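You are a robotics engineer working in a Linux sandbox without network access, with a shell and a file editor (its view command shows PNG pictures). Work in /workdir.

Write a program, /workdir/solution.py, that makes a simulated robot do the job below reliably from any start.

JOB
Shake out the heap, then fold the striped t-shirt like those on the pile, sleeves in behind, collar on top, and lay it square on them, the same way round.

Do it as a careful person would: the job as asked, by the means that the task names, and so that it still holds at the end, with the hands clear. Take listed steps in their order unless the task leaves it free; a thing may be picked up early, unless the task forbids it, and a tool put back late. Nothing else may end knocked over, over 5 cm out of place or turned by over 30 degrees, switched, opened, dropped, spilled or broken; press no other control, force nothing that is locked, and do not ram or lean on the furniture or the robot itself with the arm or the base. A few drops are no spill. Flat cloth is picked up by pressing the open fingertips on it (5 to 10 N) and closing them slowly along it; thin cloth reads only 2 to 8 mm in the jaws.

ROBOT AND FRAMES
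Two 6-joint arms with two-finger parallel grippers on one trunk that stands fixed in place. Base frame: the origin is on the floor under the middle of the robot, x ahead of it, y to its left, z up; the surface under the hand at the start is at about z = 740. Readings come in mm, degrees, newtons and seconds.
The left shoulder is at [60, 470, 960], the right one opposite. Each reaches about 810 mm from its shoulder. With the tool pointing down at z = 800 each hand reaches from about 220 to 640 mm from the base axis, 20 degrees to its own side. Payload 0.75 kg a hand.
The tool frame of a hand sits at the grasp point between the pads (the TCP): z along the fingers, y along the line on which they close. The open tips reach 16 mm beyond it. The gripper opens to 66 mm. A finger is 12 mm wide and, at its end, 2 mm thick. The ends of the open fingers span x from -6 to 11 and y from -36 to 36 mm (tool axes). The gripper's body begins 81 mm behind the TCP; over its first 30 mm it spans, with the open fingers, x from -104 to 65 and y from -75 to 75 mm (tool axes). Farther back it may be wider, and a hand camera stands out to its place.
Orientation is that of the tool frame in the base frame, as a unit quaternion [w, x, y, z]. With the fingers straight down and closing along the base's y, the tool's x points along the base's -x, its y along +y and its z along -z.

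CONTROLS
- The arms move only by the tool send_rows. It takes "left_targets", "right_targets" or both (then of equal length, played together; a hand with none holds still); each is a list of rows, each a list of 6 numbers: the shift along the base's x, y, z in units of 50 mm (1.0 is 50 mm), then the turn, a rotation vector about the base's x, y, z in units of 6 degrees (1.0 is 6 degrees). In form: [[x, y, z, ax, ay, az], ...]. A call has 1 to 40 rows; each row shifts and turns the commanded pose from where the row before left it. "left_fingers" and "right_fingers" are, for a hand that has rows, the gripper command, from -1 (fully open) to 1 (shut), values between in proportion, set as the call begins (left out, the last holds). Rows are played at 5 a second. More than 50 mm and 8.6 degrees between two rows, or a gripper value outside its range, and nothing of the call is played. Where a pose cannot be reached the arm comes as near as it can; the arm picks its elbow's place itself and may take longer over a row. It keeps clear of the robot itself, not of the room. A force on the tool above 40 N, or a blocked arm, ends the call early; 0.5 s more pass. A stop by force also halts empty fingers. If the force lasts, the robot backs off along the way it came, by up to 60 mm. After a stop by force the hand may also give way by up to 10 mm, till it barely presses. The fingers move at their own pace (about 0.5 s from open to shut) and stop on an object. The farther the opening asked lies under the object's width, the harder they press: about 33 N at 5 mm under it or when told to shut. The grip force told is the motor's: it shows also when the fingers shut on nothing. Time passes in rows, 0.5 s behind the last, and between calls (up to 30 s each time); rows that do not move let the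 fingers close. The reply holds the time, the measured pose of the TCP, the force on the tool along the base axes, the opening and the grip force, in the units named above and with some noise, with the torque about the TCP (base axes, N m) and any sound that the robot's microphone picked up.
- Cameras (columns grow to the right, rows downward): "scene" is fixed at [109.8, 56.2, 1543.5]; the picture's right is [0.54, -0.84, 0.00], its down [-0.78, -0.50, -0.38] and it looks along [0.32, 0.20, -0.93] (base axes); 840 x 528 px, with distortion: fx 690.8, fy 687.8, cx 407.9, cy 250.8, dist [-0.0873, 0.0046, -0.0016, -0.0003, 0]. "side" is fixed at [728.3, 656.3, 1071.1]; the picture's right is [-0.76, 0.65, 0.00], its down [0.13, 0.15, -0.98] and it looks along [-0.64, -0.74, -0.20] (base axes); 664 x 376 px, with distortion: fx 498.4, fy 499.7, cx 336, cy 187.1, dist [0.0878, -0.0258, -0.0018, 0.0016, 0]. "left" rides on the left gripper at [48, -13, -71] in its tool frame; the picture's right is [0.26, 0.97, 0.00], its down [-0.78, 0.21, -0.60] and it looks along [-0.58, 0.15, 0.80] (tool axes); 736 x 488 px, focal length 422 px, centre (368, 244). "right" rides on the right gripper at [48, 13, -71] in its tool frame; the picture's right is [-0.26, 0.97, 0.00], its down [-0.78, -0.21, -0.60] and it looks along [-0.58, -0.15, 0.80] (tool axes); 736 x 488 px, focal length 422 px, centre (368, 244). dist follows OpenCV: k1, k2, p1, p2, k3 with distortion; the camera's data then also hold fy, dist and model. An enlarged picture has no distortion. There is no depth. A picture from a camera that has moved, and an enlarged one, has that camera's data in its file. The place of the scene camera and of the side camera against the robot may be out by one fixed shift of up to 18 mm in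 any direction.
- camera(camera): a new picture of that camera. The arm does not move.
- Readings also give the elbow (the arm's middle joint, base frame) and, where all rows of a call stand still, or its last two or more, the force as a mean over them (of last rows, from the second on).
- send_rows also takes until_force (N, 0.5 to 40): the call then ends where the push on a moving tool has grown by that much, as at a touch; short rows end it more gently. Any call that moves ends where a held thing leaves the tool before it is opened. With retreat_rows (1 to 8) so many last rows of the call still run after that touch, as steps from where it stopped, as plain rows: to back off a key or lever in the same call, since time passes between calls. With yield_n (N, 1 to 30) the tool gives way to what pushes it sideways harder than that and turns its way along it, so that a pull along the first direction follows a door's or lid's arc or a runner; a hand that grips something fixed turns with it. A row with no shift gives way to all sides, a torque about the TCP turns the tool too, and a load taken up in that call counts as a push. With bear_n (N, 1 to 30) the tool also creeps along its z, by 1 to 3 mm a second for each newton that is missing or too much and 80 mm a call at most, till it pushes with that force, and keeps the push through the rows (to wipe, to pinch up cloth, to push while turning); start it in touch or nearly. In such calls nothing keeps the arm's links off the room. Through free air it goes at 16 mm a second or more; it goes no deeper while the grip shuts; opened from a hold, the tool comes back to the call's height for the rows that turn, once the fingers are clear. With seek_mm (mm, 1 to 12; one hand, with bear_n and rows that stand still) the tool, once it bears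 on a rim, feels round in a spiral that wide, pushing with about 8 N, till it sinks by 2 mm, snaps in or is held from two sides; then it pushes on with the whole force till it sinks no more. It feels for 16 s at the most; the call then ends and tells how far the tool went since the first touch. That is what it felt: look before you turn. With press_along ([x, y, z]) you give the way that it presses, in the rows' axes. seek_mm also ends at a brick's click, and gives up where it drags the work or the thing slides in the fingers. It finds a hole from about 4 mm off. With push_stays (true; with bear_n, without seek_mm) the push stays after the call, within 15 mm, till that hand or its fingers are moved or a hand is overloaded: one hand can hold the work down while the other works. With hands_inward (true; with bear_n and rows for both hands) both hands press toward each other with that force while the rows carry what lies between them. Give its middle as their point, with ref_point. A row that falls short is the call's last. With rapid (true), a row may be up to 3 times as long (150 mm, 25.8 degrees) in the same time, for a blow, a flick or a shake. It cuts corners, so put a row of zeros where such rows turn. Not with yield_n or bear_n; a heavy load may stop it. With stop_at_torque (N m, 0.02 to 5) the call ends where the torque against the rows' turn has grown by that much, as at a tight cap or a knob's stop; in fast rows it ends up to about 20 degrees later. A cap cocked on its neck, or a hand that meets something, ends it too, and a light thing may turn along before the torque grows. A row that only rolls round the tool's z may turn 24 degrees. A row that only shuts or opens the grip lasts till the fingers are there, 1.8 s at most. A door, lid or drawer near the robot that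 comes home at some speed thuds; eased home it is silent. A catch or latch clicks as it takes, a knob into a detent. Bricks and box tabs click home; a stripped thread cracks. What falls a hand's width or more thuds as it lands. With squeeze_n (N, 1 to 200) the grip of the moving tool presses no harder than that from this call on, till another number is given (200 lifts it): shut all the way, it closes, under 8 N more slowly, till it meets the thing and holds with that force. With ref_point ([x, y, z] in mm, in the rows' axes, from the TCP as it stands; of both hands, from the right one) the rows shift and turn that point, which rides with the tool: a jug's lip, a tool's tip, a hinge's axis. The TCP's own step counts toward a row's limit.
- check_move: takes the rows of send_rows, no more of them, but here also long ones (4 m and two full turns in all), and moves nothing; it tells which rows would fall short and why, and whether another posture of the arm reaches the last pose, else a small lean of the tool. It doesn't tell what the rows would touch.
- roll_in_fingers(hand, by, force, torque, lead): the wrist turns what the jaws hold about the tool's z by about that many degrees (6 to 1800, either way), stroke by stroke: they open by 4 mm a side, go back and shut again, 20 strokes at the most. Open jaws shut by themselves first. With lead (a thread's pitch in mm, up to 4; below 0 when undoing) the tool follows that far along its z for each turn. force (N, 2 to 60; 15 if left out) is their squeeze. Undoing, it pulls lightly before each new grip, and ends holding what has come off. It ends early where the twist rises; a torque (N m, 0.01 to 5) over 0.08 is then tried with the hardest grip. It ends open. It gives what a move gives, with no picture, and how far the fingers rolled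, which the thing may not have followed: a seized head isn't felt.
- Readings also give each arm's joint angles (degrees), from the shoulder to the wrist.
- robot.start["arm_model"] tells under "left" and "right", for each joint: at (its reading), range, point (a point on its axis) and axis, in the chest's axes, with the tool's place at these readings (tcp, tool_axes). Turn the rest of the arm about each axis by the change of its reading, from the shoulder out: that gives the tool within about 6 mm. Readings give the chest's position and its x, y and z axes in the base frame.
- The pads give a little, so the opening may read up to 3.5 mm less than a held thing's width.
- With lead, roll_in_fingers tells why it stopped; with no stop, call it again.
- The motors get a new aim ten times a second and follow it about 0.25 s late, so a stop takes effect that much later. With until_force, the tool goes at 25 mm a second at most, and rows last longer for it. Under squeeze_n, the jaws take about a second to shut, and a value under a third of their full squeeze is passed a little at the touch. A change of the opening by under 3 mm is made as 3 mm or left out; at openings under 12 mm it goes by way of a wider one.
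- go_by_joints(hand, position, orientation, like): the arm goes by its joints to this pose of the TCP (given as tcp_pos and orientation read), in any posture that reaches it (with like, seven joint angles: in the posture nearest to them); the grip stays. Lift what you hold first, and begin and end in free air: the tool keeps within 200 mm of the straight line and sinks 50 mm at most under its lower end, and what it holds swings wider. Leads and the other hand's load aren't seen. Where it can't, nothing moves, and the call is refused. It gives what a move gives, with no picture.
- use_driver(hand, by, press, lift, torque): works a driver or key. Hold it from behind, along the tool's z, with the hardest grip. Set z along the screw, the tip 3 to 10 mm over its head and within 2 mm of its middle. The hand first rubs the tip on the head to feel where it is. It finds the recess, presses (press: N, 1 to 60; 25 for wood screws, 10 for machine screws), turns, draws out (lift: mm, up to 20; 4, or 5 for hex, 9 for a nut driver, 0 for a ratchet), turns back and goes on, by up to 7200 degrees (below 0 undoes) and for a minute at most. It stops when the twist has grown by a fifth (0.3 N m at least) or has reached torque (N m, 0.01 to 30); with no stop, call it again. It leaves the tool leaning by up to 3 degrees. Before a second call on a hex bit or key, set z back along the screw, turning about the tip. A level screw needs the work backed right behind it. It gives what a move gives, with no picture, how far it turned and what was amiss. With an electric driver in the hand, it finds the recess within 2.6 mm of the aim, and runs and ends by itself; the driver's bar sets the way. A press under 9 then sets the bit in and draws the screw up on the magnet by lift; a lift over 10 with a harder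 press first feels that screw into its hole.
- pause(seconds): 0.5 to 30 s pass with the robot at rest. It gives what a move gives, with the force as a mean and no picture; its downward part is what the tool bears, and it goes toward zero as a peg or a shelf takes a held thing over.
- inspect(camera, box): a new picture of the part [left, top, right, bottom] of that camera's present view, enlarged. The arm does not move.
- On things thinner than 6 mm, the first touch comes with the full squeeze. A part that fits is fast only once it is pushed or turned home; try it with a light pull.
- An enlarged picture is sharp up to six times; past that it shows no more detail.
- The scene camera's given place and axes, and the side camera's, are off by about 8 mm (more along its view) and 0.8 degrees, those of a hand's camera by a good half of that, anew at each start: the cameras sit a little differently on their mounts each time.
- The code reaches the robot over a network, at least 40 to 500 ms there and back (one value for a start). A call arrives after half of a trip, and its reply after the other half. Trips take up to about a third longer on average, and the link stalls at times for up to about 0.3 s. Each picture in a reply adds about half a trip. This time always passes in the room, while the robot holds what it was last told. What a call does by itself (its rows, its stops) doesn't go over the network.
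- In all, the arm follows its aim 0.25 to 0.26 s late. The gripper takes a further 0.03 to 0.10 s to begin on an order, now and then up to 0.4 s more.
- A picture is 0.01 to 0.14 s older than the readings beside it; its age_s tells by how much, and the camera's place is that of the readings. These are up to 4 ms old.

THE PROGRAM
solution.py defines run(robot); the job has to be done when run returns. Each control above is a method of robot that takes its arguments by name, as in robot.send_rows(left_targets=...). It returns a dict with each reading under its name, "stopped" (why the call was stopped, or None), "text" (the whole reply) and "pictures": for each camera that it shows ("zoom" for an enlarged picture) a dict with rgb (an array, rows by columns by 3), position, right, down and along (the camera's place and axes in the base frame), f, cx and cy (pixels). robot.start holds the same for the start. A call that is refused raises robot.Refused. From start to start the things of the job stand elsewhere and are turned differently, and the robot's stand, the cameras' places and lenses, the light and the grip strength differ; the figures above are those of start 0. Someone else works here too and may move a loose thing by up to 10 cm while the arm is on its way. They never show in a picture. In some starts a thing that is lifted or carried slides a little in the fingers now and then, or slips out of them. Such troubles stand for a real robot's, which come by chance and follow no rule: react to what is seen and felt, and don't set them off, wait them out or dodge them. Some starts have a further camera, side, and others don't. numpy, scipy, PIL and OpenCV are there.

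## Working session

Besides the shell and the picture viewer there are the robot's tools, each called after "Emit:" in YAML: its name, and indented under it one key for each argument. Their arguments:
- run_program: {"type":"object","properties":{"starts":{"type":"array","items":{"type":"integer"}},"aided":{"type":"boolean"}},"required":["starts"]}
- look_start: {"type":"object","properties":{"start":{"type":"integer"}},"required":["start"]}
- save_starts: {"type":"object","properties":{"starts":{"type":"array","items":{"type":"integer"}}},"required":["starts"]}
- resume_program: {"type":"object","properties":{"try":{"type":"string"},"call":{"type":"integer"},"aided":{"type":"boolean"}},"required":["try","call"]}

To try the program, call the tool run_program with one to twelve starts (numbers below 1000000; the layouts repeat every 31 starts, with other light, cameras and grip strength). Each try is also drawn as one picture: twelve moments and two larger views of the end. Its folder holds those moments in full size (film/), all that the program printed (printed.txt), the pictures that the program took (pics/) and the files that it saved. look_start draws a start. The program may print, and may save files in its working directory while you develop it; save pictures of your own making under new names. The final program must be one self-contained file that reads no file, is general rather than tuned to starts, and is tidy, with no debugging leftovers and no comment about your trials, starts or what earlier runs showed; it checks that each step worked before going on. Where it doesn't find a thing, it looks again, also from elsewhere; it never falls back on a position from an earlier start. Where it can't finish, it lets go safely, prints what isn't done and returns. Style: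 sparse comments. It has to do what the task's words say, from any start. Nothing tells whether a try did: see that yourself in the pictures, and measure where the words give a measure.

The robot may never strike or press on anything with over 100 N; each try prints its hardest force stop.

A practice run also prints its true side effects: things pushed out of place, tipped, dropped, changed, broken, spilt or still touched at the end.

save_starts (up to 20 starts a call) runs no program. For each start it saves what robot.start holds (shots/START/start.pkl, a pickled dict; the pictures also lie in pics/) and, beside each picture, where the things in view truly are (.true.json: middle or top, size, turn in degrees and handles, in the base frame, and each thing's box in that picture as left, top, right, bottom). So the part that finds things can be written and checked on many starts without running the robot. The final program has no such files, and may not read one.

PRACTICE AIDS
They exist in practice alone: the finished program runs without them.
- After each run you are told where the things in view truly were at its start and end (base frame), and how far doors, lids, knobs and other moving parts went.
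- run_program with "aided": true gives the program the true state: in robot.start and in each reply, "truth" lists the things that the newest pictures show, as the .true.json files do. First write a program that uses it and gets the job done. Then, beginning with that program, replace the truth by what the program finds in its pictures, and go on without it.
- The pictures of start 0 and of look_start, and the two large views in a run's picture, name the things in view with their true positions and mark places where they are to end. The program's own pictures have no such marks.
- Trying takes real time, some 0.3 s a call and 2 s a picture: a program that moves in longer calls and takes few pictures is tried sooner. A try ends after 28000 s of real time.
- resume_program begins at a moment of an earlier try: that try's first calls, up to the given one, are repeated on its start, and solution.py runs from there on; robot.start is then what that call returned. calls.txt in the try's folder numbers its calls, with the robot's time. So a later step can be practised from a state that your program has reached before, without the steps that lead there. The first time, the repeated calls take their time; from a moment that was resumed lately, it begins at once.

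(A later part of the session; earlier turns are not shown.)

```bash
cd /workdir && cat dev/task.py
```

```text
PARK = {h: (np.array([330.0, 560.0 * SIDE[h], 1080.0]), tool()) for h in HANDS}
BOARD_SIDE = 113.5
RUN_PER_DEGREE = 3.3
RUN_PER_DRIFT = 4.3
SHIRT_LENGTH = 423.0
OPEN_HEM = 255.0
HOLDS = 1.3
NEAT, REFOLD = 25.0, 32.0
ROUNDS = 4


def pair(frame, ahead, apart, up, yaw, lean, toward):
    """Mirrored poses of both hands about a frame's middle line; yaw and toward count inward."""
    return {h: (frame(ahead, apart * SIDE[h], up), tool(frame.angle - yaw * SIDE[h], lean, frame.angle - toward * SIDE[h]))
            for h in HANDS}


def hang_over(frame, ahead, up, apart=48, yaw=-110, lean=45):
    """Both hands close together and leaning apart, turned no farther to the right than the wrists allow.

    The lean keeps the hanging sides folded in; the right hand, which pinches with a lean already, gets more of it.
    """
    spin = turned(UP * np.radians(max(0.0, -2 - frame.angle)))
    leans = {"left": lean, "right": lean + np.interp(up, [45, 200], [0, 14])}
    return {h: (tip, spin @ rot) for h in HANDS for tip, rot in [pair(frame, ahead, apart, up, yaw, leans[h], 80)[h]]}


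def grips_across(frame):
    """Grips on both sides of a frame's origin that raise one ridge across it."""
    return {"left": (frame(0, 54), (frame.angle + 90, -5)), "right": (frame(0, -54), (frame.angle - 90, -28))}


def no_farther(hand, tip, reach):
    out = tip - shoulder(hand)
    return tip - unit(out * (1, 1, 0)) * max(0.0, np.linalg.norm(out) - reach)


def peek_pose(hand, point, yaw):
    """A pose that shows the hand's camera a point of the table from near by; None if the view would be too flat."""
    rot = within_reach(hand, point + UP * 50, tool(yaw), need=35)
    steep = (rot @ (-0.58, 0.0, 0.8))[2] < -0.38
    return (np.maximum(point - rot @ (-22, 0, 50), (222, -np.inf, 0)), rot) if steep else None


def outline(view, width):
    """The shirt's frame, at the collar's end of its middle line, its length, its body's width and its points.

    What the camera does not see of it is made up from the size that it should have.
    """
    points = SPOTS[view.largest(view.shirt, "shirt")]
    hem, end = np.percentile(points[:, 0], [1.5, 99.9]) + (-6, 2)
    stations = np.arange(hem + 46, end - 25, 8)
    sides = edges(points, Frame((0, 0), 0), stations)
    seen = np.array([[view.shows(np.array([x, y])) for y in both + (12, -12)] for x, both in zip(stations, sides)])
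    body, widths = stations < hem + 220, sides @ (1, -1)
    usable = seen.any(axis=1) & body | seen.all(axis=1) & (widths < 215)
    if usable.sum() < 12:
        raise Trouble("the shirt's sides are not in sight")
    middles = np.nanmean(np.where(seen, sides - (width / 2, -width / 2), np.nan)[usable], axis=1)
    line = np.polyfit(stations[usable], middles, 1)
    if not all(view.shows(np.array([end + 12, np.polyval(line, end) + y])) for y in (-45, 45)):
        end = max(end, hem + SHIRT_LENGTH)
    frame = Frame((end, np.polyval(line, end)), np.degrees(np.arctan(line[0])))
    widths = widths[seen.all(axis=1) & body]
    log('  outline', frame, 'hem', hem, *edges(points, frame, [-390, -300, -205, -120, -50]).T)  #D
    return frame, end - hem, np.median(widths) if len(widths) else width, points


def free_band(view):
    """The right and left limits of the free table between the shorts and the pile."""
    shorts = [SPOTS[part][:, 1].max() for part in blobs(view.green, 600)]
    pile = [SPOTS[part][:, 1].min() for part in blobs(view.red & (SPOTS[..., 1] > 0), 600)]
    return max([y for y in shorts if y < 0], default=-400.0), min(pile, default=400.0)


class Job:
    def __init__(self, robot):
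        self.robot, self.arms = robot, Arms(robot)
        self.shift = np.zeros(2)
        self.shirt = self.pile = self.pushed_to = self.home = self.home_from_above = None
        self.shaken = self.stacked = False
        self.least_hem = OPEN_HEM

    def attempt(self, step, *arguments, tries=3):
        for remaining in reversed(range(tries)):
            try:
                return step(*arguments)
            except Trouble as trouble:
                print(f"{step.__name__}: {trouble}")
                log('TROUBLE', step.__name__, trouble)  #D
                self.let_go()
                if not remaining or isinstance(trouble, Mess):
                    raise

    def let_go(self):
        """Lay down whatever is held and park the hands."""
        arms = self.arms
        holding = [h for h in HANDS if HOLDS / 2 < arms.width(h) < 15 and arms.aim[h][0][2] > TABLE + 120]
        if holding:
            with suppress(Trouble):
                middle = np.mean([arms.aim[h][0] for h in holding], axis=0)
                arms.path([arms.shifted(holding, np.array(spot) - middle)
                           for spot in ((520, 0, max(middle[2], 1080)), (290, 0, TABLE + 35))])
        arms.fingers(HANDS, 45)
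        for h in HANDS:
            with suppress(Trouble):
                arms.move(arms.shifted([h], UP * max(0.0, 980 - arms.aim[h][0][2])))
        for h in HANDS:
            with suppress(Trouble):
                arms.move({h: PARK[h]})
        self.park_by_joints()

    def park_by_joints(self):
        for h in HANDS:
            with suppress(Trouble):
                self.arms.settle(h, *PARK[h])

    def picture(self, camera):
        reply = self.robot.camera(camera=camera)
        self.arms.last = dict(self.arms.last, truth=reply.get("truth"))  #D
        return reply["pictures"][camera]

    def spy(self, *cameras): [self.picture(c) for c in cameras]  #D
    def look(self, z=TABLE + 6):
        self.arms.move(PARK)
        if self.arms.adrift:
            self.park_by_joints()
        return View(self.picture("scene"), z, self.shift)

    def find_shirt(self, z=TABLE + 6):
        """A view of the shirt, from a hand if the scene camera has none, and the points that it covers."""
        view = self.look(z)
        for hand in HANDS:
            if not blobs(view.shirt, 12000):
                self.arms.move({**PARK, hand: (np.array([290.0, 130 * SIDE[hand], 1080.0]), tool())}, opening=JAW)
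                view = View(self.picture(hand), z)
        return view, SPOTS[view.largest(view.shirt, "shirt")]

    def look_closely(self, spots):
        """Follow the cloth to its outermost points with the hands' cameras; spots maps hand to (point, outward, yaw).

        A hand that cannot get a steep view takes over the other hand's correction.
        """
        found, unsure = {}, {h: spots[h][0] for h in spots}
        for hover in (100, 20, 20, 20, 20):
            poses = {h: pose for h in unsure for pose in [peek_pose(h, unsure[h], spots[h][2])] if pose}
            if not poses:
                correction = np.mean([found[h] - spots[h][0] for h in found] or [np.zeros(3)], axis=0)
                return {h: found.get(h, spots[h][0] + correction) for h in spots}
            self.arms.path([{h: (tip + UP * hover, rot) for h, (tip, rot) in poses.items()}, poses], opening=JAW)
            for h in poses:
                view = View(self.picture(h), TABLE + 4)
                near = view.shirt & (np.linalg.norm(SPOTS - unsure[h][:2], axis=2) < 75)
                found[h] = extreme(SPOTS[view.largest(near, "shirt", 300)], spots[h][1])
                log('  peek', h, unsure[h], found[h] - unsure[h])  #D
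            unsure = {h: found[h] for h in poses if np.linalg.norm(found[h] - unsure[h]) > 35}
        raise Trouble("the shirt is not where it was seen")

    def pinch(self, grips, middle=None, opening=40.0, hover=130.0, wanted=HOLDS, give=0.0):
        """Pinch up the cloth; grips maps hand to (point, (yaw, lean)).

        A catch thinner than wanted is tried again, deeper and nearer to the cloth's middle. With give, the press
        slants toward the shoulder, so that leaning fingertips do not wedge on the bare table.
        """
        def at(up):
            poses = {}
            for h in thin:
                point, grip = grips[h]
                inward = 0 if middle is None else unit(middle - point) * 9 * misses
                slant = way(heading(point - shoulder(h))) * give * min(up - 3, 9)
                poses[h] = (point + inward + slant + UP * up, tool(*grip))
            return poses

        arms, thin = self.arms, list(grips)
        log('  grips', grips)  #D
        for misses, depth in enumerate((7, 11, 13)):
            wide = min(JAW, opening + 6 * misses)
            if misses:
                arms.fingers(thin, wide)
            try:
                arms.path([at(28 if misses else hover), at(12), dict(at(-depth), step=10)], opening=wide)
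                arms.say('press')  #D
            except Trouble:
                if any(np.linalg.norm(arms.pose(h)[0] - at(3)[h][0]) > 20 for h in thin):
                    raise
            arms.fingers(thin, 0)
            arms.say('shut')  #D
            thin = [h for h in thin if arms.width(h) < (HOLDS if misses else wanted)]
            if not thin:
                return
        raise Trouble("the fingers did not catch the cloth")

    def check_hold(self):
        if min(self.arms.width(h) for h in HANDS) < HOLDS / 2:
            raise Trouble("the cloth slipped from the fingers")

    def release(self, hands, opening):
        self.arms.fingers(hands, opening)
        self.arms.move(self.arms.shifted(hands, UP * 110))

    def shake(self, top, depth, times):
        top = {h: (tip, within_reach(h, tip, rot)) for h, (tip, rot) in top.items()}
        low = {h: (tip - UP * depth, rot) for h, (tip, rot) in top.items()}
        self.arms.path([low, low, top, top] * times, step=148, rapid=True)
        self.check_hold()

    def look_down(self, post, z):
        """The left hand's view down between its fingers from a post over the table."""
        rot = tool(75, -47, 85)
        self.arms.move({"left": (post - rot @ (48, -13, -87), rot)}, opening=JAW)
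        return View(self.picture("left"), z)

    def see_pile(self, post=None):
        """The pile's top as the scene camera sees it, or the left hand's from a post; None if too little shows."""
        z = PILE_TOP + (15 if self.stacked else -5)
        view = self.look(z) if post is None else self.look_down(post, z)
        tops = blobs(view.shirt if self.stacked else view.red, 0.35 * PILE[0] * PILE[1])
        top = fit_top(view, tops[0], self.pile.angle if self.stacked and self.pile else None) if tops else None
        t = truth(self.arms.last, 'red t') or truth(self.arms.last, 'board'); log('  pile', post, top, t and (t['centre'], t['yaw'] + 90))  #D
        return top

    def find_pile(self):
        """Look for the pile, with the hand too if need be."""
        self.pile = self.see_pile()
        if not self.pile:
            sightings = (self.see_pile(np.array([380.0, y, 1150.0])) for y in (520, 340, 680))
            rough = next(filter(None, sightings), None)
            self.pile = rough and self.see_pile(rough(up=340))
            if self.pile and self.pushed_to:  # sideways, the fingertips knew better than the hand's camera
                self.pile.origin[1] += np.clip(self.pushed_to.origin[1] - self.pile.origin[1], -30, 30)
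        if not self.pile:
            raise Trouble("the pile is not in sight")
        return self.pile

    def note_home(self):
        """Note where the pile stands before it is first pushed."""
        if not self.home:
            self.home_from_above = self.see_pile(self.pile(up=340))
            if not self.home_from_above:
                raise Trouble("the pile is not where it was seen")
            self.home = self.pile

    def push_board(self, travel, turn, drift):
        """One push of two fingertips on the board's side, which moves it left, round and ahead by so much."""
        self.note_home()
        arms, start, side = self.arms, self.pile, -np.sign(travel)
        most = abs(travel) / np.array([2.9, RUN_PER_DRIFT])
        turn, drift = np.clip((turn, drift), -most, most)
        steer = drift / 0.7  # the fingertips slip along the board a little

        def board(part, drift=steer):
            middle = Frame(start.origin, start.angle + turn * part / 2)
            return Frame(middle(drift * part, travel * part), start.angle + turn * part, PILE_TOP)

        def at(part, gap=0.0, up=6.0, least_y=-np.inf):
            frame = board(part)
            tip = on_table(frame(offset, side * (BOARD_SIDE + gap))) + UP * up
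            return {"left": (np.maximum(tip, (0, least_y, 0)), tool(frame.angle - 90 * side, 8))}

        offset = np.clip((115.0 ** 2 * np.radians(turn) + side * BOARD_SIDE * steer) / travel, -80, 80)
        offset += max(0.0, 270 - min(at(part, gap)["left"][0][0] for part in (0, 1) for gap in (0, 45)))
        log('  push', start, 'travel %.0f turn %.0f drift %.0f offset %.0f' % (travel, turn, drift, offset), '->', board(1, drift))  #D
        # Fingertips that start sliding inward close before the shoulder dig in, so they get a run-up.
        high, over, low, down = (at(0, 45, up, 545 if travel < 0 else -np.inf) for up in (200, 140, 26, 6))
        arms.move({"left": (high["left"][0], tool())}, opening=JAW)
        arms.path([over, low, dict(down, step=10)])
        self.pile = self.pushed_to = None
        course = [down] * 3 + [at(0, 45)] + [at(part) for part in np.linspace(0, 1, 5)] + [at(1, -5)]
        arms.path(course, step=18, bear_n=1.5, press_along=[0, 0, -1])
        arms.say('pushed')  #D
        above = at(1, 40, 230)["left"][0]
        arms.path([at(1, 20, 22), at(1, 40, 150), {"left": (above, tool())}])
        arms.settle("left", above, tool())
        self.pushed_to = board(1, drift)
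        if self.stacked:
            self.pile = self.pushed_to

    def way_to(self, goal):
        """How far left, round and ahead the pile has to go."""
        pile = self.pile or self.find_pile()
        turn = wrap(goal.angle - pile.angle)
        drift, travel = Frame(pile.origin, pile.angle + turn / 2).local(goal.origin)
        return travel, turn, drift

    def move_pile(self, goal):
        """Slide the pile on its board to a frame, by way of the left where it has to go far ahead or turn far."""
        for _ in range(7):
            travel, turn, drift = self.way_to(goal)
            if abs(travel) < 15 and abs(drift) < 15 and abs(turn) < 10:
                return
            needed, detour = RUN_PER_DEGREE * abs(turn), RUN_PER_DRIFT * abs(drift) - abs(travel)
            if detour > RUN_PER_DRIFT * 12:
                turn, travel = turn / 2, max(travel, 0) + max(detour / 2, 45)
            elif abs(turn) > 8 and abs(travel) > needed + 40:
                via = Frame(goal.origin, goal.angle - turn / 2)(0, -np.sign(travel) * needed)
                turn, (drift, travel) = 0.0, self.pile.local(via)
            elif abs(travel) < needed * 0.6 and abs(turn) >= 10:
                turn, travel = turn / 2, needed / 2
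            self.push_board(travel, turn, drift)
        raise Trouble("the pile's board does not go where it is pushed")

    def make_room(self):
        """Push the pile clear of the shirt, to a place from which it can be pushed in again near enough."""
< truncated lines 306-331 >
...55)) - point) * np.clip(np.linalg.norm(point - shoulder("right")) - 650, 55, 85)
        arms.path([arms.shifted(["left"], UP * 30), arms.shifted(["left"], UP * 22 + pull)], step=25)
        self.release(["left"], 50)
        return pull

    def shake_out(self):
        """Lift the heap by its sleeves, shake it and lay it down with the hem near."""
        ends, middle, (right, left) = self.sleeve_ends()

        def grip(hand):
            inward = unit(middle - ends[hand])
            point = ends[hand] + inward * 26
            return point, level_grip(hand, point, -65 * SIDE[hand] if self.shaken else heading(inward), 20, 60)

        for remaining in reversed(range(3)):
            seen = self.look_closely({h: (ends[h], ends[h] - middle, grip(h)[1][0]) for h in HANDS})
            ends, middle = seen, middle + np.mean([seen[h] - ends[h] for h in HANDS], axis=0)
            if np.linalg.norm(grip("right")[0] - shoulder("right")) < 701 or not remaining:
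                break
            pull = self.draw_nearer(ends["right"], middle)
            ends["right"], middle = ends["right"] + pull, middle + pull / 4
        grips = {h: grip(h) for h in HANDS}
        self.pinch(grips, middle, opening=30 if self.shaken else 40, hover=55, give=0.6)
        apart, drop = 205, 270
        if self.shaken:
            apart, drop = np.clip(np.linalg.norm(grips["left"][0] - grips["right"][0]) / 2, 65, 205), 350
        lane = Frame((0, np.clip(0, right + 200, left - 290)), 0, 0)

        def hang(x, z, lean=25):
            return pair(lane, x, apart, z, 90, lean if apart > 110 else 38, 60)

        self.arms.move(self.arms.shifted(HANDS, UP * 100))
        self.check_hold()
        self.shaken, self.least_hem = True, np.clip(2 * apart + 10, 185, OPEN_HEM)
        self.arms.move(hang(430, 1190))
        self.shake(hang(430, 1190), 140, 2)
        self.arms.path([hang(272, TABLE + drop + 60), hang(272, TABLE + drop), hang(265 + drop, 772, 10)])
        self.arms.say('laid')  #D
        self.check_hold()
        self.release(HANDS, 50)

    def hem_corners(self):
        """Find the hem's corners closely, and from them how far off the scene camera places things."""
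        view, points = self.find_shirt()
        outward = {h: np.array([-1.0, SIDE[h], 0.0]) for h in HANDS}
        guesses = {h: extreme(points, outward[h]) for h in HANDS}
        if np.linalg.norm(guesses["left"] - guesses["right"]) < 170:
            raise Mess("the hem does not lie open")
        self.arms.say('first'); log('  corners', guesses, len(points) * GRID ** 2, free_band(view))  #D
        corners = self.look_closely({h: (guesses[h], outward[h], 0.0) for h in HANDS})
        if not self.least_hem < np.linalg.norm(corners["left"] - corners["right"]) < 345:
            raise Mess("the hem does not lie open")
        errors = [corners[h] - guesses[h] for h in HANDS
                  if view.shows(guesses[h], 16) and np.linalg.norm(corners[h] - guesses[h]) < 35]
        if errors:
            self.shift += np.mean(errors, axis=0)[:2]
        log('  shift', self.shift)  #D
        return corners, free_band(view)[0]

    def spread(self):
        """Lift the shirt by its hem, so that the collar falls free, and lay it out flat with the collar away."""
        corners, right = self.hem_corners()
        across = corners["left"] - corners["right"]
        hem, half = Frame(corners["right"] + across / 2, heading(across) - 90), np.linalg.norm(across) / 2
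        inset = min(21, half - 86)
        spots = {h: corners[h] + hem.ahead * max(12, 240 - corners[h][0]) - hem.left * SIDE[h] * inset for h in HANDS}
        self.pinch({h: (spots[h], level_grip(h, spots[h], hem.angle)) for h in HANDS}, hem(130), hover=55, wanted=2.1)
        lane = Frame((0, np.clip(right + 165, 0, 15)), 0, 0)

        def hang(x, z, lean=30):
            return pair(lane, x, min(132, half - inset + 6), z, 15, lean, 30)

        self.arms.path([self.arms.shifted(HANDS, np.array([30.0, 0.0, 70.0])), hang(330, 900, 15), hang(450, 1260)])
        self.shake(hang(450, 1260), 100, 1)
        self.arms.move(hang(645, 1230))
        self.arms.wait(HANDS, 2)
        self.arms.path([hang(645, 1160), hang(280, 800, 10), hang(234, 762, 0)])
        self.arms.say('laid')  #D
        self.check_hold()
        self.release(HANDS, 35)
        if 2 * half < OPEN_HEM:
            raise Mess("the hem's corners are still folded under")
        view = self.look()
        shirt, length, width, _ = outline(view, 318)
        self.arms.say('second')  #D
        if length < SHIRT_LENGTH - 25 or width < 295:
            raise Trouble("the shirt does not lie flat")
        aside = collar_offset(view, shirt, 98)
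        aside = -4.0 if aside is None else np.clip(aside, -30, 30)
        self.shirt = Frame(shirt(0, aside), shirt.angle + np.degrees(aside / 390))
        log('  shirt', self.shirt, aside)  #D

    def fold_side(self, hand):
        """Lift one side along the line of its fold and lower it so that the edge and sleeve slide in beneath."""
        shirt, side, other = self.shirt, SIDE[hand], HANDS[hand == "left"]
        spots = {hand: shirt(min(-41, 602 - shirt.origin[0]), 80 * side),
                 other: shirt(max(-381, 264 - shirt.origin[0]), 3 + 78 * side)}
        grips = {h: level_grip(h, spots[h], shirt.angle) for h in HANDS}
        self.pinch({h: (spots[h], grips[h]) for h in HANDS}, shirt(-210, 80 * side), opening=34)
        lifted = {h: tool(*grips[h]) for h in HANDS}
        lowered = {h: leaned(tool(grips[h][0], min(grips[h][1], 0)), 22, shirt.angle - 90 * side) for h in HANDS}
        far, high = (185, 175) if hand == "left" else (165, 150)
        course = ((60, 70, lifted), (far, high, lifted), (far - 42, high - 22, lowered), (55, 45, lowered), (5, 18, lowered))

        def at(inward, up, rots):
            tips = {h: spots[h] - shirt.left * side * inward + UP * up for h in HANDS}
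            return {h: (no_farther(h, np.minimum(tips[h], (610 - up / 5, np.inf, np.inf)), 795), rots[h]) for h in HANDS}

        self.arms.path([at(*point) for point in course], step=30)
        self.arms.say('under')  #D
        self.check_hold()
        self.release(HANDS, 22)
        view = self.look()
        wide = shirt.local(SPOTS[view.largest(view.shirt, "shirt")])[:, 1] * side
        self.arms.say('half'); log('  wide', wide.max())  #D
        if wide.max() > 120:
            raise Trouble(f"the {hand} side is not folded in")

    def strip(self):
        shirt, length, width, points = outline(self.look(), 176)
        if length < SHIRT_LENGTH - 35 or not 135 < width < 205 or abs(shirt.angle) > 11:
            raise Mess("the shirt is not folded to a straight strip")
        return shirt, points

    def fetch_pile(self):
        """Bring the pile beside the folded strip, where both hands reach it."""
        points = self.strip()[1]
        self.arms.say('strip')  #D
        beside = points[points[:, 0] < 490, 1].max() + 126
        for _ in range(4):
            travel, turn, drift = self.way_to(Frame((np.clip(self.find_pile().origin[0], 330, 340), beside), 0))
            if travel > -28:
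                return
            if abs(turn) > 8 and travel < -RUN_PER_DEGREE * abs(turn) - 100:
                travel, drift = -RUN_PER_DEGREE * abs(turn), 0.0
            self.push_board(travel, turn, drift)
        raise Trouble("the pile's board does not go where it is pushed")

    def lay_halves(self, top, hem=0.0, collar=0.0):
        """Lower the hanging shirt at the far end of a frame and draw its fold to the near end.

        The hem half stays where it touches down and the collar half follows the hands; each is aimed so many mm left.
        """
        arms = self.arms

        def at(aim, *spot):
            return hang_over(Frame(top(-86), top.angle + np.degrees(aim / 200), top.origin[2]), *spot)

        while hem > -45 and np.linalg.norm(at(hem, 206, 280)["right"][0] - shoulder("right")) > 803:
            hem -= 3
        arms.path([at(hem, 206, 280), at(hem, 206, 234)], step=35)
        arms.say('over'); log('  aim %.0f %.0f' % (hem, collar))  #D
        self.check_hold()
        sag = {h: UP * (arms.aim[h][0] - arms.pose(h)[0])[2] for h in HANDS}
        course = (at(hem, 206, 208), at(hem, 98, 88), at(collar, 38, 45, 54, -95, 36), at(collar, 0, 22, 57, -85, 30))
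        arms.path([{h: (tip + sag[h], rot) for h, (tip, rot) in poses.items()} for poses in course], step=35)
        arms.say('placed')  #D

    def lift_halves(self):
        self.arms.path([hang_over(self.pile, -53, 55, 54, -95, 36), hang_over(self.pile, 20, 130)], step=35)

    def see_halves(self):
        """How far left of the pile's middle the hem half and the collar half lie, and how far beyond its end."""
        view, pile = View(self.picture("scene"), PILE_TOP + 18, self.shift), self.pile
        shirt = next(iter(blobs(view.shirt, 3000)), view.shirt & False)
        stations, collar = np.arange(30, 90, 8), collar_offset(view, pile, 75)
        marks = {} if collar is None else {"collar": collar}
        for hand, edge in zip(HANDS, edges(SPOTS[shirt], pile, stations).T):
            seen = [y * SIDE[hand] for x, y in zip(stations, edge) if view.shows(pile(x, y + 10 * SIDE[hand]), 5)]
            if seen:
                marks[hand] = (np.percentile(seen, 75) - PILE[1] / 2) * SIDE[hand]
        log('  marks', {k: round(v) for k, v in marks.items()}, 'end %.0f' % pile.local(SPOTS[shirt])[:, 0].max(initial=0))  #D
        known, beyond = list(marks.values()) or [0.0], pile.local(SPOTS[shirt])[:, 0].max(initial=0) - PILE[0] / 2
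        left, right = marks.get("left", max(known)), marks.get("right", min(known))
        middle, play = (left + right) / 2, max(0.0, (left - right) / 2 - 6)
        if len(known) < 2:  # one mark alone may only mean a narrow or a wide shirt
            return np.full(2, middle - np.clip(middle, -10, 10)), beyond
        aside = marks.get("collar", middle) - middle
        apart = np.clip(aside, -play, play)
        return np.array([middle - apart, middle + 0.4 * apart + 0.6 * aside]), beyond

    def lay_square(self):
        """Lay the hanging shirt on the pile, anew while it lies askew."""
        aims = np.array([-2.0, -5.0])
        for slack in (11, 12, 15, np.inf):
            self.lay_halves(self.pile, *aims)
            off, beyond = self.see_halves()
            log('  off', off)  #D
            if abs(off).max() < slack:
                break
            aims = np.clip(aims - 0.8 * off, -30, 30)
            self.lift_halves()
        if beyond > 5:
            self.arms.move(self.arms.shifted(HANDS, -self.pile.ahead * min(beyond, 18)))

    def stack(self):
        """Lift the strip by its middle, so that it folds in half, and lay it on the pile."""
        if self.stacked:
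            return
        shirt = self.strip()[0]
        middle = Frame(shirt(-226), shirt.angle)
        self.pinch(grips_across(middle), opening=62, wanted=3.0)
        self.arms.path([hang_over(middle, 30, 70, 54, -90, 20), hang_over(middle, 50, 335)], step=35)
        self.arms.say('up')  #D
        self.check_hold()
        try:
            self.lay_square()
        finally:
            self.stacked = self.arms.aim["left"][0][2] < TABLE + 120
        self.release(HANDS, 26)

    def misfit(self):
        """By how much the folded shirt misses the pile's size, leaves it bare or has its collar off the middle."""
        self.arms.move(PARK)
        self.arms.say('bundle'); self.picture('scene')  #D
        try: self.picture('side')  #D
        except self.robot.Refused: pass  #D
        view = self.look_down(self.pile(up=460), PILE_TOP + 12)
        shirt, both = (self.pile.local(SPOTS[view.largest(mask, "folded shirt")])
                       for mask in (view.shirt, morph(view.shirt | view.red, cv2.MORPH_CLOSE, 14)))
        (low, high), rim = (np.percentile(points, [0.1, 99.9], axis=0) for points in (shirt, both))
        collar = collar_offset(view, Frame(self.pile(*(low + high) / 2), self.pile.angle), 60)
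        log('BUNDLE', self.pile, 'size', high - low, 'bare', *(rim - (low, high)), 'collar', collar, 'fill %.2f' % (len(shirt) * 4 / np.prod(high - low)))  #D
        return np.inf if collar is None else max(abs(collar), *abs(high - low - PILE), *abs(rim - (low, high)).flat)

    def take_off(self):
        """Lift a badly folded shirt from the pile by its fold and lay it on the table."""
        self.pinch(grips_across(Frame(self.pile(-82), max(self.pile.angle, -2), PILE_TOP + 5)), opening=50, wanted=3.0)
        self.stacked = False
        self.lift_halves()
        self.arms.move(hang_over(self.pile, 60, 285), step=35)
        beside = Frame((465, self.pile.origin[1] - 285), 0, TABLE + 28)
        self.arms.move(hang_over(beside, 60, 325), step=35)
        self.lay_halves(beside)
        self.release(HANDS, 26)

    def put_pile_back(self):
        """Push the pile to where it stood, as the left hand sees it from the same place as then."""
        goal = self.home
        for slack in (22, 28, 34):
            self.move_pile(goal)
            seen = self.see_pile(self.home(up=340))
            if not seen:
                self.find_pile()
                continue
            off = seen.origin - self.home_from_above.origin
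            self.pile = Frame((self.home.origin[0] + off[0], self.pile.origin[1]), seen.angle, PILE_TOP)
            goal = Frame(self.pile.origin - off, self.home.angle)
            log('  back', self.home, 'off', off)  #D
            if np.linalg.norm(off) < slack:
                self.arms.move(PARK)
                self.arms.say('end')  #D
                return
        raise Trouble("the pile's board does not go where it is pushed")

    def fold_and_stack(self):
        if self.stacked:
            self.attempt(self.take_off, tries=2)
        self.attempt(self.make_room)
        self.attempt(self.shake_out)
        self.attempt(self.spread)
        for hand in HANDS:
            self.attempt(self.fold_side, hand, tries=2)
        self.attempt(self.fetch_pile, tries=4)
        self.attempt(self.stack, tries=2)


def run(robot):
    job, misfit = Job(robot), None
    job.park_by_joints()
    for remaining in reversed(range(ROUNDS)):
        with suppress(Trouble):
            misfit = None
            job.fold_and_stack()
            misfit = job.attempt(job.misfit)
        if job.stacked and (misfit is None or misfit < REFOLD or remaining < ROUNDS - 2):
            break
    if not job.stacked:
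        print("Not done: the shirt is not folded and on the pile.")
    elif misfit is None or misfit > NEAT:
        print("Not done: the shirt is on the pile, but not seen to lie neat and square on it.")
    try:
        if job.home:
            job.attempt(job.put_pile_back)
    except Trouble as trouble:
        print(f"Not done: the pile is not back in its place, as {trouble}.")
```

```bash
cd /workdir && sed -n 300,336p dev/task.py; cat dev/top.py; cat dev/lays.sh
```

```text
                turn, travel = turn / 2, needed / 2
            self.push_board(travel, turn, drift)
        raise Trouble("the pile's board does not go where it is pushed")

    def make_room(self):
        """Push the pile clear of the shirt, to a place from which it can be pushed in again near enough."""
        for _ in range(4):
            pile = self.find_pile()
            (x, y, _), needed = pile.origin, RUN_PER_DEGREE * abs(pile.angle)
            too_far = x + needed * np.radians(pile.angle) / 2 - (y - needed - 215) / RUN_PER_DRIFT - 345
            if y > 350 and too_far < 20:
                return
            travel = max(385 - y, needed, min(too_far * RUN_PER_DRIFT / 2, 150))
            self.push_board(*self.way_to(Frame((min(x, 345), y + travel), 0)))
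        raise Trouble("the pile's board does not go where it is pushed")

    def sleeve_ends(self):
        """The two ends of a heap, or the far corners of a shirt that was laid down before, and its middle."""
        view, points = self.find_shirt(TABLE + 10)
        ends = {h: extreme(points, np.array([0.7, SIDE[h]])) for h in HANDS}
        if not self.shaken or np.linalg.norm(ends["left"] - ends["right"]) < 165:
            ends = far_ends(points)
        self.arms.say('heap'); log('  ends', ends, free_band(view), len(points) * 4)  #D
        return ends, on_table(points.mean(axis=0)), free_band(view)

    def draw_nearer(self, end, middle):
        """With the left hand, draw the heap's right end toward the right hand; returns how far."""
        arms, inward = self.arms, unit(middle - end)
        arms.path([arms.shifted(HANDS, UP * 110), {"right": PARK["right"]}])
        point = end + inward * 30
        self.pinch({"left": (point, level_grip("left", point, heading(inward) - 180, 0, 40))}, middle)
        pull = unit(on_table((420, -55)) - point) * np.clip(np.linalg.norm(point - shoulder("right")) - 650, 55, 85)
        arms.path([arms.shifted(["left"], UP * 30), arms.shifted(["left"], UP * 22 + pull)], step=25)
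        self.release(["left"], 50)
        return pull

    def shake_out(self):
"""top.py run: the left hand's picture of the bundle from above, rectified (1.25 mm a pixel), with the pile-sized box."""
import sys,glob,json,cv2,numpy as np,os,re
W=os.getcwd(); os.chdir('/tmp'); exec(open(W+'/dev/core.py').read()+open(W+'/dev/vision.py').read()); os.chdir(W)
def nums(s): return np.array([float(x) for x in re.findall(r'-?\d+\.?\d*',s)])
tiles=[]
for run in sys.argv[1].split(','):
  for d in sorted(glob.glob(f'runs/{run}_*')):
    calls=[l.split() for l in open(d+'/calls.txt') if re.match(r'\s*\d+ ',l)]
    T=dict(zip([f for f in sorted(glob.glob(d+'/pics/*.png')) if '/000_' not in f],[float(c[1]) for c in calls if c[3]=='camera']))
    L=open(d+'/log.txt').read().split('\n'); B=[l for l in L if l.startswith('BUNDLE')]
    if not B: continue
    t=float(re.search(r't=([\d.]+)',[l for l in L if l.startswith('bundle ')][0]).group(1)); f=[f for f in sorted(glob.glob(d+'/pics/*_left.png')) if T.get(f,-9)>t][0]
    p={k:np.array(v) for k,v in json.load(open(f[:-4]+'.json')).items()}; p['rgb']=cv2.imread(f)[...,::-1]
    n=nums(B[0]); v=View(p,826); m=v.largest(v.shirt,'s'); loc=Frame((0,0),n[2]).local(SPOTS[m]); c=(loc.min(0)+loc.max(0))/2; pile=Frame(Frame((0,0),n[2])(*c),n[2])
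    A,Bb=np.meshgrid(np.arange(165,-165,-1.25),np.arange(150,-150,-1.25),indexing='ij'); X=pile.origin+A[...,None]*pile.ahead+Bb[...,None]*pile.left; X[...,2]=826
    u,w,_=project(p,X); im=cv2.remap(cv2.imread(f),u.astype('f4'),w.astype('f4'),cv2.INTER_LINEAR); im=np.clip(im*(215/max(1,np.percentile(im,97))),0,255).astype('u1')
    g=(((X[...,1]+620)/2).astype('f4'),((X[...,0]-176)/2).astype('f4'))
    for mk,col in ((m,(0,255,255)),(v.red,(255,0,255))): cv2.drawContours(im,cv2.findContours(cv2.remap(mk.astype('u1'),*g,cv2.INTER_NEAREST),cv2.RETR_LIST,cv2.CHAIN_APPROX_NONE)[0],-1,col,1)
    cv2.rectangle(im,(44,40),(196,224),(0,255,0),1); cv2.putText(im,d[5:].replace('_start',' '),(2,12),0,0.45,(0,0,0),1); tiles.append(im)
while len(tiles)%6: tiles.append(tiles[0]*0)
cv2.imwrite('view/m.jpg',np.vstack([np.hstack(tiles[i:i+6]) for i in range(0,len(tiles),6)]),[cv2.IMWRITE_JPEG_QUALITY,90])
#!/bin/sh
for d in runs/$1_start*; do echo "== ${d#runs/*_start} $(grep -E "^  (aim|marks|back)|^BUNDLE" $d/log.txt | tr '\n' '|' | sed "s/  / /g; s/marks//g; s/'//g; s/left: /L/g; s/right: /R/g; s/collar: /C/g; s/|BUNDLE/\n   B/; s/back ([^)]*) off//g")"; done
```

```bash
cd /workdir && cat dev/core.py dev/vision.py
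```

```text
"""Shake out the striped t-shirt, fold it and lay it on the pile.

Lengths are mm and angles degrees, in the base frame. A pose is that of the fingertips.
"""
import time  #D
from contextlib import suppress

import cv2
import numpy as np
from scipy.optimize import minimize
from scipy.spatial.transform import Rotation

TABLE = 740.0
HANDS = ("left", "right")
SIDE = {"left": 1.0, "right": -1.0}
UP = np.array([0.0, 0.0, 1.0])
TIP = 16.0
JAW = 66.0
PILE = (229.0, 189.0)
PILE_TOP = 811.0
GRIPPER_BODY = np.array([[x, y * k, z] for x, y in ((65, 15), (20, 75), (-20, 75), (-104, 10))
                         for k in (-1, 1) for z in (-97, -127)], float)
np.set_printoptions(suppress=True, precision=0, linewidth=200)  #D
LOG = open("log.txt", "w")  #D
def log(*a): print(*a, file=LOG, flush=True)  #D
def truth(reply, name): return next((t for t in reply.get("truth") or [] if name in t["name"]), None)  #D


class Trouble(Exception):
    """A step did not work."""


class Mess(Trouble):
    """The shirt has to be shaken out anew."""


def unit(v):
    return np.asarray(v, float) / (np.linalg.norm(v) + 1e-12)


def heading(v):
    return float(np.degrees(np.arctan2(v[1], v[0])))


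def way(angle):
    return np.array([np.cos(np.radians(angle)), np.sin(np.radians(angle)), 0.0])


def wrap(angle, span=360.0):
    return (angle + span / 2) % span - span / 2


def turned(rotvec):
    return cv2.Rodrigues(np.asarray(rotvec, float))[0]


def turn_between(start, end):
    return Rotation.from_matrix(end @ start.T).as_rotvec()


class Frame:
    """A place and a heading on a level surface; call it with (ahead, left, up)."""

    def __init__(self, origin, angle, z=TABLE):
        self.origin = np.array([origin[0], origin[1], z], float)
        self.angle = float(angle)
        self.ahead, self.left = way(angle), way(angle + 90)

    def __call__(self, ahead=0.0, left=0.0, up=0.0):
        return self.origin + self.ahead * ahead + self.left * left + UP * up

    def local(self, points):
        return (np.asarray(points)[..., :2] - self.origin[:2]) @ np.array([self.ahead[:2], self.left[:2]]).T

    def __repr__(self): return f"({self.origin[0]:.0f},{self.origin[1]:.0f} @{self.angle:.1f})"  #D


def leaned(rot, lean, toward):
    return turned(way(toward - 90) * np.radians(lean)) @ rot


def tool(yaw=0.0, lean=0.0, toward=None):
    """The tool pointing down, turned by yaw, its tip leaning toward a heading (by default the yaw)."""
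    return leaned(turned(UP * np.radians(yaw)) @ np.diag([-1.0, 1.0, -1.0]), lean, yaw if toward is None else toward)


def shoulder(hand):
    return np.array([60.0, 470.0 * SIDE[hand], 960.0])


def margin(hand, tip, rot):
    """About how far a pose lies inside the arm's reach."""
    upper_arm, forearm, wrist_to_tip = 305.9, 300.0, 215.7
    wrist = tip - rot[:, 2] * wrist_to_tip - shoulder(hand)
    out, dist = np.hypot(wrist[0], wrist[1]), np.linalg.norm(wrist)
    if dist > 604:
        return 604 - dist
    cosine = (upper_arm ** 2 + dist ** 2 - forearm ** 2) / (2 * upper_arm * dist)
    tilt = np.arctan2(out, wrist[2]) - np.arccos(np.clip(cosine, -1, 1))
    elbow = upper_arm * (np.sin(tilt) * unit([wrist[0], wrist[1], 0]) + np.cos(tilt) * UP)
    bend = np.degrees(np.arccos(np.clip(unit(wrist - elbow) @ rot[:, 2], -1, 1)))
    return min(604 - dist, (81.3 - np.degrees(tilt)) * 2, (126 - bend) * 3, out - 70)


def within_reach(hand, tip, rot, need=12.0):
    """The orientation, tipped away from the shoulder as far as reaching the point needs."""
    away = unit(tip - shoulder(hand))
    axis = unit(np.cross(rot[:, 2], away))
    most = np.arccos(np.clip(rot[:, 2] @ away, -1, 1))
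    tries = (turned(axis * angle) @ rot for angle in np.arange(0, most, 0.015))
    return next((r for r in tries if margin(hand, tip, r) >= need), turned(axis * most) @ rot)


def base_gap(tip, rot):
    """How far the gripper's body stays from the robot's own base plate."""
    body = tip + GRIPPER_BODY @ rot.T
    return np.maximum(body[:, 0] - 184, body[:, 2] - 847).min()


def level_grip(hand, tip, yaw, lean=0.0, slack=30):
    """The (yaw, lean) nearest to the wanted ones that reaches the point with both fingertips level."""
    pressed, need = tip - UP * 7, np.interp(tip[0], [280, 450], [12, 22])

    def cost(option):
        rot = tool(*option)
        lack = max(0.0, need - margin(hand, tip, rot)) + max(0.0, -base_gap(pressed, rot))
        return abs(option[0] - yaw) * 1.2 + abs(option[1] - lean) + 30 * lack

    return min(((yaw + off, tilt) for off in range(-slack, slack + 1, 5) for tilt in range(-32, 33, 2)), key=cost)


class Arms:
    def __init__(self, robot):
        self.robot = robot
        self.last = robot.start
        self.aim = {h: self.pose(h) for h in HANDS}
        self.adrift = set()
        self.t0 = time.time()  #D

    def pose(self, hand):
        w, x, y, z = self.last[hand + "_orientation"]
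        rot = Rotation.from_quat([x, y, z, w]).as_matrix()
        return np.array(self.last[hand + "_tcp_pos"], float) + rot[:, 2] * TIP, rot

    def width(self, hand):
        return self.last[hand + "_gripper_width"]

    def _between(self, start, end, step, turn):
        """Reachable poses on the straight way between two sets of poses."""
        spin = {h: turn_between(start[h][1], end[h][1]) for h in end}
        count = max(max(np.linalg.norm(end[h][0] - start[h][0]) / step, np.degrees(np.linalg.norm(spin[h])) / turn)
                    for h in end)
        count = max(1, int(np.ceil(count - 1e-6)))
        for k in range(1, count + 1):
            yield {h: (start[h][0] + (end[h][0] - start[h][0]) * k / count, turned(spin[h] * k / count) @ start[h][1])
                   for h in end}

    def path(self, points, step=44.0, opening=None, **extra):
        """Go through the points, each a dict of hand: (tip, orientation); a point may carry its own step."""
        hands = [h for h in HANDS if any(h in p for p in points)]
        turn = 24.0 if extra.get("rapid") else 8.0
        rows = {h: [] for h in hands}
        wanted = {h: self.aim[h] for h in hands}
        for point in points:
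            goal = {h: point.get(h, wanted[h]) for h in hands}
            pace = point.get("step", step)
            for poses in self._between(wanted, goal, pace, turn):
                poses = {h: (tip, within_reach(h, tip, rot)) for h, (tip, rot) in poses.items()}
                for row in list(self._between(dict(self.aim), poses, pace, turn)):
                    for h, (tip, rot) in row.items():
                        shift = tip - rot[:, 2] * TIP - self.aim[h][0] + self.aim[h][1][:, 2] * TIP
                        rows[h].append([*shift / 50, *np.degrees(turn_between(self.aim[h][1], rot)) / 6])
                        self.aim[h] = (tip, rot)
            wanted = goal
        if opening is not None:
            extra.update({h + "_fingers": 1 - 2 * opening / JAW for h in hands})
        for first in range(0, len(rows[hands[0]]), 40):
            self._send({h: rows[h][first:first + 40] for h in hands}, **extra)

    def move(self, poses, **how):
        self.path([poses], **how)

    def _send(self, rows, **extra):
        self._call(rows, self.robot.send_rows, **{h + "_targets": r for h, r in rows.items()}, **extra)

    def _call(self, hands, control, **arguments):
        try:
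            self.last = control(**arguments)
            fault = self.last["stopped"] or ("out of reach" in self.last["text"] and "out of reach")
        except self.robot.Refused as refusal:
            fault = refusal
        if fault:
            self.say("!!")  #D
            self.aim.update({h: self.pose(h) for h in hands})
            self.adrift.update(hands)
            raise Trouble(f"a move was cut short ({fault})")

    def settle(self, hand, tip, rot):
        """Go to a pose by the joints, which also clears what a stopped move left between aim and command."""
        x, y, z, w = Rotation.from_matrix(rot).as_quat()
        self._call([hand], self.robot.go_by_joints, hand=hand, position=list(tip - rot[:, 2] * TIP),
                   orientation=[w, x, y, z], like=[0, -10, 0, 100, 0, 85, 0])
        self.aim[hand] = (tip, rot)
        self.adrift.discard(hand)

    def fingers(self, hands, opening):
        for _ in range(2):  # a stop halts the fingers too
            with suppress(Trouble):
                return self._send({h: [[0] * 6] for h in hands}, **{h + "_fingers": 1 - 2 * opening / JAW for h in hands})

    def wait(self, hands, rows):
        self._send({h: [[0] * 6] * rows for h in hands})

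    def shifted(self, hands, by):
        return {h: (self.aim[h][0] + by, self.aim[h][1]) for h in hands}

    def say(self, tag=""):  #D
        r = self.last  #D
        log(f"{tag} t={r['t']} real={time.time()-self.t0:.0f}", *[f"{h[0]}:{self.pose(h)[0]} e{self.pose(h)[0]-self.aim[h][0]} F{np.array(r[h+'_ft_force'])} w{r[h+'_gripper_width']}" for h in HANDS])  #D
        extra = [l[:170] for l in r['text'].split('\n') if not l.startswith(('t:', 'left_', 'right_', 'chest', 'left joints', 'right joints', 'stops so'))]  #D
        if extra: log('   ', extra)  #D
        s = truth(r, 'striped')  #D
        if s: log('    hem', *np.array(s['own_corners'][:2]), 'slv', *np.array(s['own_corners'][2:]), 'neck', np.array(s['neck']), s['lies_open'], s['top_z'])  #D


GRID = 2.0
SPOTS = np.dstack(np.meshgrid(np.arange(176, 780, GRID), np.arange(-620, 840, GRID), indexing="ij"))


def project(picture, points):
    """The pixels of points, and whether the picture shows them."""
    offset = points - picture["position"]
    depth = offset @ picture["along"]
    x, y = (offset @ picture[axis] / np.maximum(depth, 1.0) for axis in ("right", "down"))
    k1, k2, p1, p2, k3 = picture.get("dist", np.zeros(5))
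    r2 = x * x + y * y
    radial = 1 + r2 * (k1 + r2 * (k2 + r2 * k3))
    u = (x * radial + 2 * p1 * x * y + p2 * (r2 + 2 * x * x)) * picture["f"] + picture["cx"]
    v = (y * radial + 2 * p2 * x * y + p1 * (r2 + 2 * y * y)) * picture.get("fy", picture["f"]) + picture["cy"]
    rows, columns = picture["rgb"].shape[:2]
    return u, v, (depth > 1) & (r2 < 1.5) & (u > 1) & (u < columns - 2) & (v > 1) & (v < rows - 2)


def tints(rgb):
    """Log green-to-red, blue-to-red and brightness, relative to the table's wood."""
    level = np.log(cv2.GaussianBlur(rgb.astype(np.float32), (0, 0), 0.8) + 4)
    tint = np.dstack([level[..., 1] - level[..., 0], level[..., 2] - level[..., 0], level.mean(axis=2)])
    some, red = tint[::4, ::4].reshape(-1, 3), rgb[::4, ::4, 0].ravel()
    wood = (some[:, 0] > -0.5) & (some[:, 0] < 0) & (some[:, 1] < some[:, 0] - 0.07) & (some[:, 2] > 4.2)
    if wood.sum() < 200:
        raise Trouble("the table does not show in the picture")

    def typical(chosen):
        return np.median(some[chosen & (some[:, 2] >= np.median(some[chosen, 2]))], axis=0)

    sound = wood & (red <= max(240, np.percentile(red[wood], 4)))  # overexposed wood looks too pale
    return tint - (*typical(sound)[:2], typical(wood)[2])


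def morph(mask, operation, size):
    disc = cv2.getStructuringElement(cv2.MORPH_ELLIPSE, (int(size / GRID) | 1,) * 2)
    return cv2.morphologyEx(mask.astype(np.uint8), operation, disc) > 0


def blobs(mask, least):
    """The connected parts of a mask with at least this area, largest first."""
    _, labels, stats, _ = cv2.connectedComponentsWithStats(mask.astype(np.uint8))
    order = 1 + np.argsort(-stats[1:, cv2.CC_STAT_AREA])
    return [labels == k for k in order if stats[k, cv2.CC_STAT_AREA] * GRID ** 2 >= least]


def extreme(points, direction, band=5.0):
    """The middle of the points that lie farthest along a direction."""
    reach = points @ unit(direction[:2])
    return on_table(points[reach > reach.max() - band].mean(axis=0))


def on_table(point):
    return np.array([point[0], point[1], TABLE], float)


class View:
    """A picture laid onto a level plane, with a mask for each kind of thing."""

    def __init__(self, picture, z, shift=(0.0, 0.0)):
        u, v, self.inside = project(picture, np.dstack([SPOTS - shift, np.full(SPOTS.shape[:2], z)]))
        tint = cv2.remap(tints(picture["rgb"]), u.astype(np.float32), v.astype(np.float32), cv2.INTER_LINEAR)
        green, blue, self.light = np.moveaxis(tint, 2, 0)
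        cloth = self.inside & (green > 0.15) & ((blue > 0.55) & (self.light > -1.0) | (blue > 0.78) & (self.light > -2.2))
        self.shirt = morph(morph(morph(cloth, cv2.MORPH_OPEN, 4), cv2.MORPH_CLOSE, 20), cv2.MORPH_OPEN, 6)
        self.navy = morph(self.shirt & (self.light < -0.55) & (green < 0.42) & (blue > 0.6), cv2.MORPH_OPEN, 5)
        self.red = self.inside & (green < -0.33) & (self.light > -1.8)
        self.green = self.inside & (green > 0.25) & (blue < green * 0.9) & (self.light > -1.8)
        self.known = self.inside & (self.shirt | self.red | self.green | (self.light > -1.0))
        self.tint = tint  #D

    def largest(self, mask, name, least=6000):
        found = blobs(mask, least)
        if not found:
            raise Trouble(f"the {name} is not in sight")
        return found[0]

    def shows(self, point, radius=6):
        """Whether the surroundings of a point can be seen."""
        near = np.linalg.norm(SPOTS - point[:2], axis=2) < radius
        return near.any() and self.known[near].all()


def far_ends(points):
    """The two points that lie farthest apart, by the hand on whose side they are."""
    hull = cv2.convexHull(points.astype(np.float32))[:, 0]
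    gaps = np.linalg.norm(hull[:, None] - hull, axis=2)
    right, left = sorted(hull[list(np.unravel_index(gaps.argmax(), gaps.shape))], key=lambda p: p[1])
    return {"left": on_table(left), "right": on_table(right)}


def edges(points, frame, stations):
    """The (left, right) edges of an outline at distances along a frame; NaN where it has none."""
    ahead, left = frame.local(points).T
    cuts = [left[abs(ahead - station) < 4] for station in stations]
    return np.array([(cut.max() + 1, cut.min() - 1) if len(cut) else (np.nan, np.nan) for cut in cuts])


def collar_offset(view, frame, least):
    """How far left of a frame's middle line the collar lies; None unless so much of its width shows."""
    for patch in blobs(view.navy, 400)[:1]:
        left, right = np.percentile(frame.local(SPOTS[patch])[:, 1], [98, 2])
        if least < left - right < 135:
            return (left + right) / 2
    return None


def fit_top(view, mask, angle=None):
    """The frame of the pile's top shirt, of which a part may be hidden; its angle may be known."""
    rim = view.known & morph(mask, cv2.MORPH_GRADIENT, 14)
    points, sign = SPOTS[rim], np.where(mask[rim], 1.0, -1.0)
    half = np.array(PILE) / 2 - (5, 3)

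    def misfit(pose):
        ahead, left = Frame(pose, pose[2]).local(points).T
        neckline = half[0] - np.interp(abs(left), [20, 50, 66, 90], [10, 0, 9, 19])
        depth = np.min([half[1] + ahead / 20 - abs(left), half[0] + ahead, neckline - ahead], axis=0)
        return -sign @ np.tanh(depth / 3)

    guesses = []
    for turn in range(-44, 45, 4) if angle is None else [angle]:
        axes = Frame((0, 0), turn)
        low, high = np.percentile(axes.local(points[sign > 0]), [1, 99], axis=0)
        guesses += [(*axes(ahead, left)[:2], turn) for ahead in (low[0] + half[0], high[0] - half[0])
                    for left in (low[1] + half[1], high[1] - half[1])]
    simplex = min(guesses, key=misfit) + np.vstack([np.zeros(3), np.diag([5.0, 5.0, 3.0 * (angle is None)])])
    pose = minimize(misfit, simplex[0], method="Nelder-Mead", options={"initial_simplex": simplex, "xatol": 0.2}).x
    return Frame(pose, pose[2], PILE_TOP)
```

```bash
cd /workdir && dev/lays.sh 034; python3 dev/top.py 034
```

```text
== 254  aim -2 -5|  {C-5, L2, R4} end 114
   B (359,226 @1.2) size [212. 185.] bare [0. 0.] [-0. -0.] collar -9.132236198195194 fill 0.92|  [2. 8. 0.]|
== 255  aim -2 -5|  {C-19, L3, R-14} end 129| aim 0 7|  {C-5, L14, R-5} end 129
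   B (338,237 @5.0) size [209. 193.] bare [-10.  0.] [-0. -0.] collar -7.282064606918347 fill 0.87|  [-29. 11.  0.]|  [-5. 4. 0.]|
== 256  aim -2 -5|  {C-4, L-3, R-20} end 120| aim 10 -0|  {C8, L7, R-12} end 124
   B (333,198 @1.7) size [238. 212.] bare [0. 0.] [-0. -0.] collar 11.814380352885927 fill 0.89|  [-12. -9.  0.]|
== 259  aim -2 -5|  {C7, L-2, R-4} end 112
   B (326,219 @2.0) size [224. 187.] bare [0. 0.] [-0. -0.] collar 9.62060337703474 fill 0.90|  [-38. 11.  0.]|  [-17. 15.  0.]|  [-7. 12. 0.]|
== 260  aim -2 -5|  {C-1, L8, R-4} end 119
   B (361,239 @0.4) size [221. 199.] bare [0. 0.] [-0. -0.] collar -4.167788445336061 fill 0.93|  [ 22. -12.  0.]|  [17. 23. 0.]|  [4. 6. 0.]|
== 262  aim -2 -5|  {C12, L7, R0} end 119
   B (313,205 @-4.8) size [232. 200.] bare [0. 0.] [ 0. -0.] collar 11.321704892790837 fill 0.90|  [-6. 4. 0.]|
== 264  aim -2 -5|  {C18, L8, R18} end 111| aim -12 -18|  {C10, L5, R9} end 115
   B (318,229 @-4.1) size [221. 184.] bare [0. 0.] [-0. -0.] collar 9.183096819122994 fill 0.93|  [17. 23. 0.]|  [14. 13. 0.]|
== 266  aim -2 -5|  {C2, L2, R5} end 124
   B (332,227 @0.6) size [227. 194.] bare [0. 0.] [-0. -0.] collar -0.5812347281408705 fill 0.90|  [-7. 14. 0.]|
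== 267  aim -2 -5|  {C0, L-9, R1} end 111
   B (327,211 @-2.4) size [223. 188.] bare [0. 0.] [-0. -0.] collar 0.4611506185992802 fill 0.90|  [ 9. -5. 0.]|
== 271  aim -2 -5|  {L9, R16} end 105| aim -12 -15|  {C26, L4, R-2} end 104| aim -13 -27|  {C15, L-3, R-6} end 104
   B (319,241 @-9.2) size [229. 196.] bare [0. 0.] [ 1. -0.] collar 36.77298157569062 fill 0.90| aim 0 0| aim -2 -5|  {C13, L-8, R19} end 95|BUNDLE (325,252 @-8.1) size [219. 173.] bare [ 0. -6.] [11. -0.] collar 12.002201009878057 fill 0.91|  [13. 15. 0.]|
== 274  aim -2 -5|  {C-1, L-1, R-24} end 121| aim 12 -2|  {C-5, L-1, R-30} end 121| aim 27 2|  {C3, L6, R-24} end 122| aim 27 1|  {C0, L5, R-24} end 124
   B (318,242 @-0.6) size [225. 212.] bare [0. 0.] [ 0. -0.] collar 9.495132158834185 fill 0.85|  [21. -9. 0.]|  [ 5. -8. 0.]|
== 283  aim -2 -5|  {C3, L2, R5} end 105
   B (327,221 @-0.5) size [209. 182.] bare [0. 0.] [-0. -0.] collar 2.783833023947377 fill 0.88|  [-3. 8. 0.]|
```

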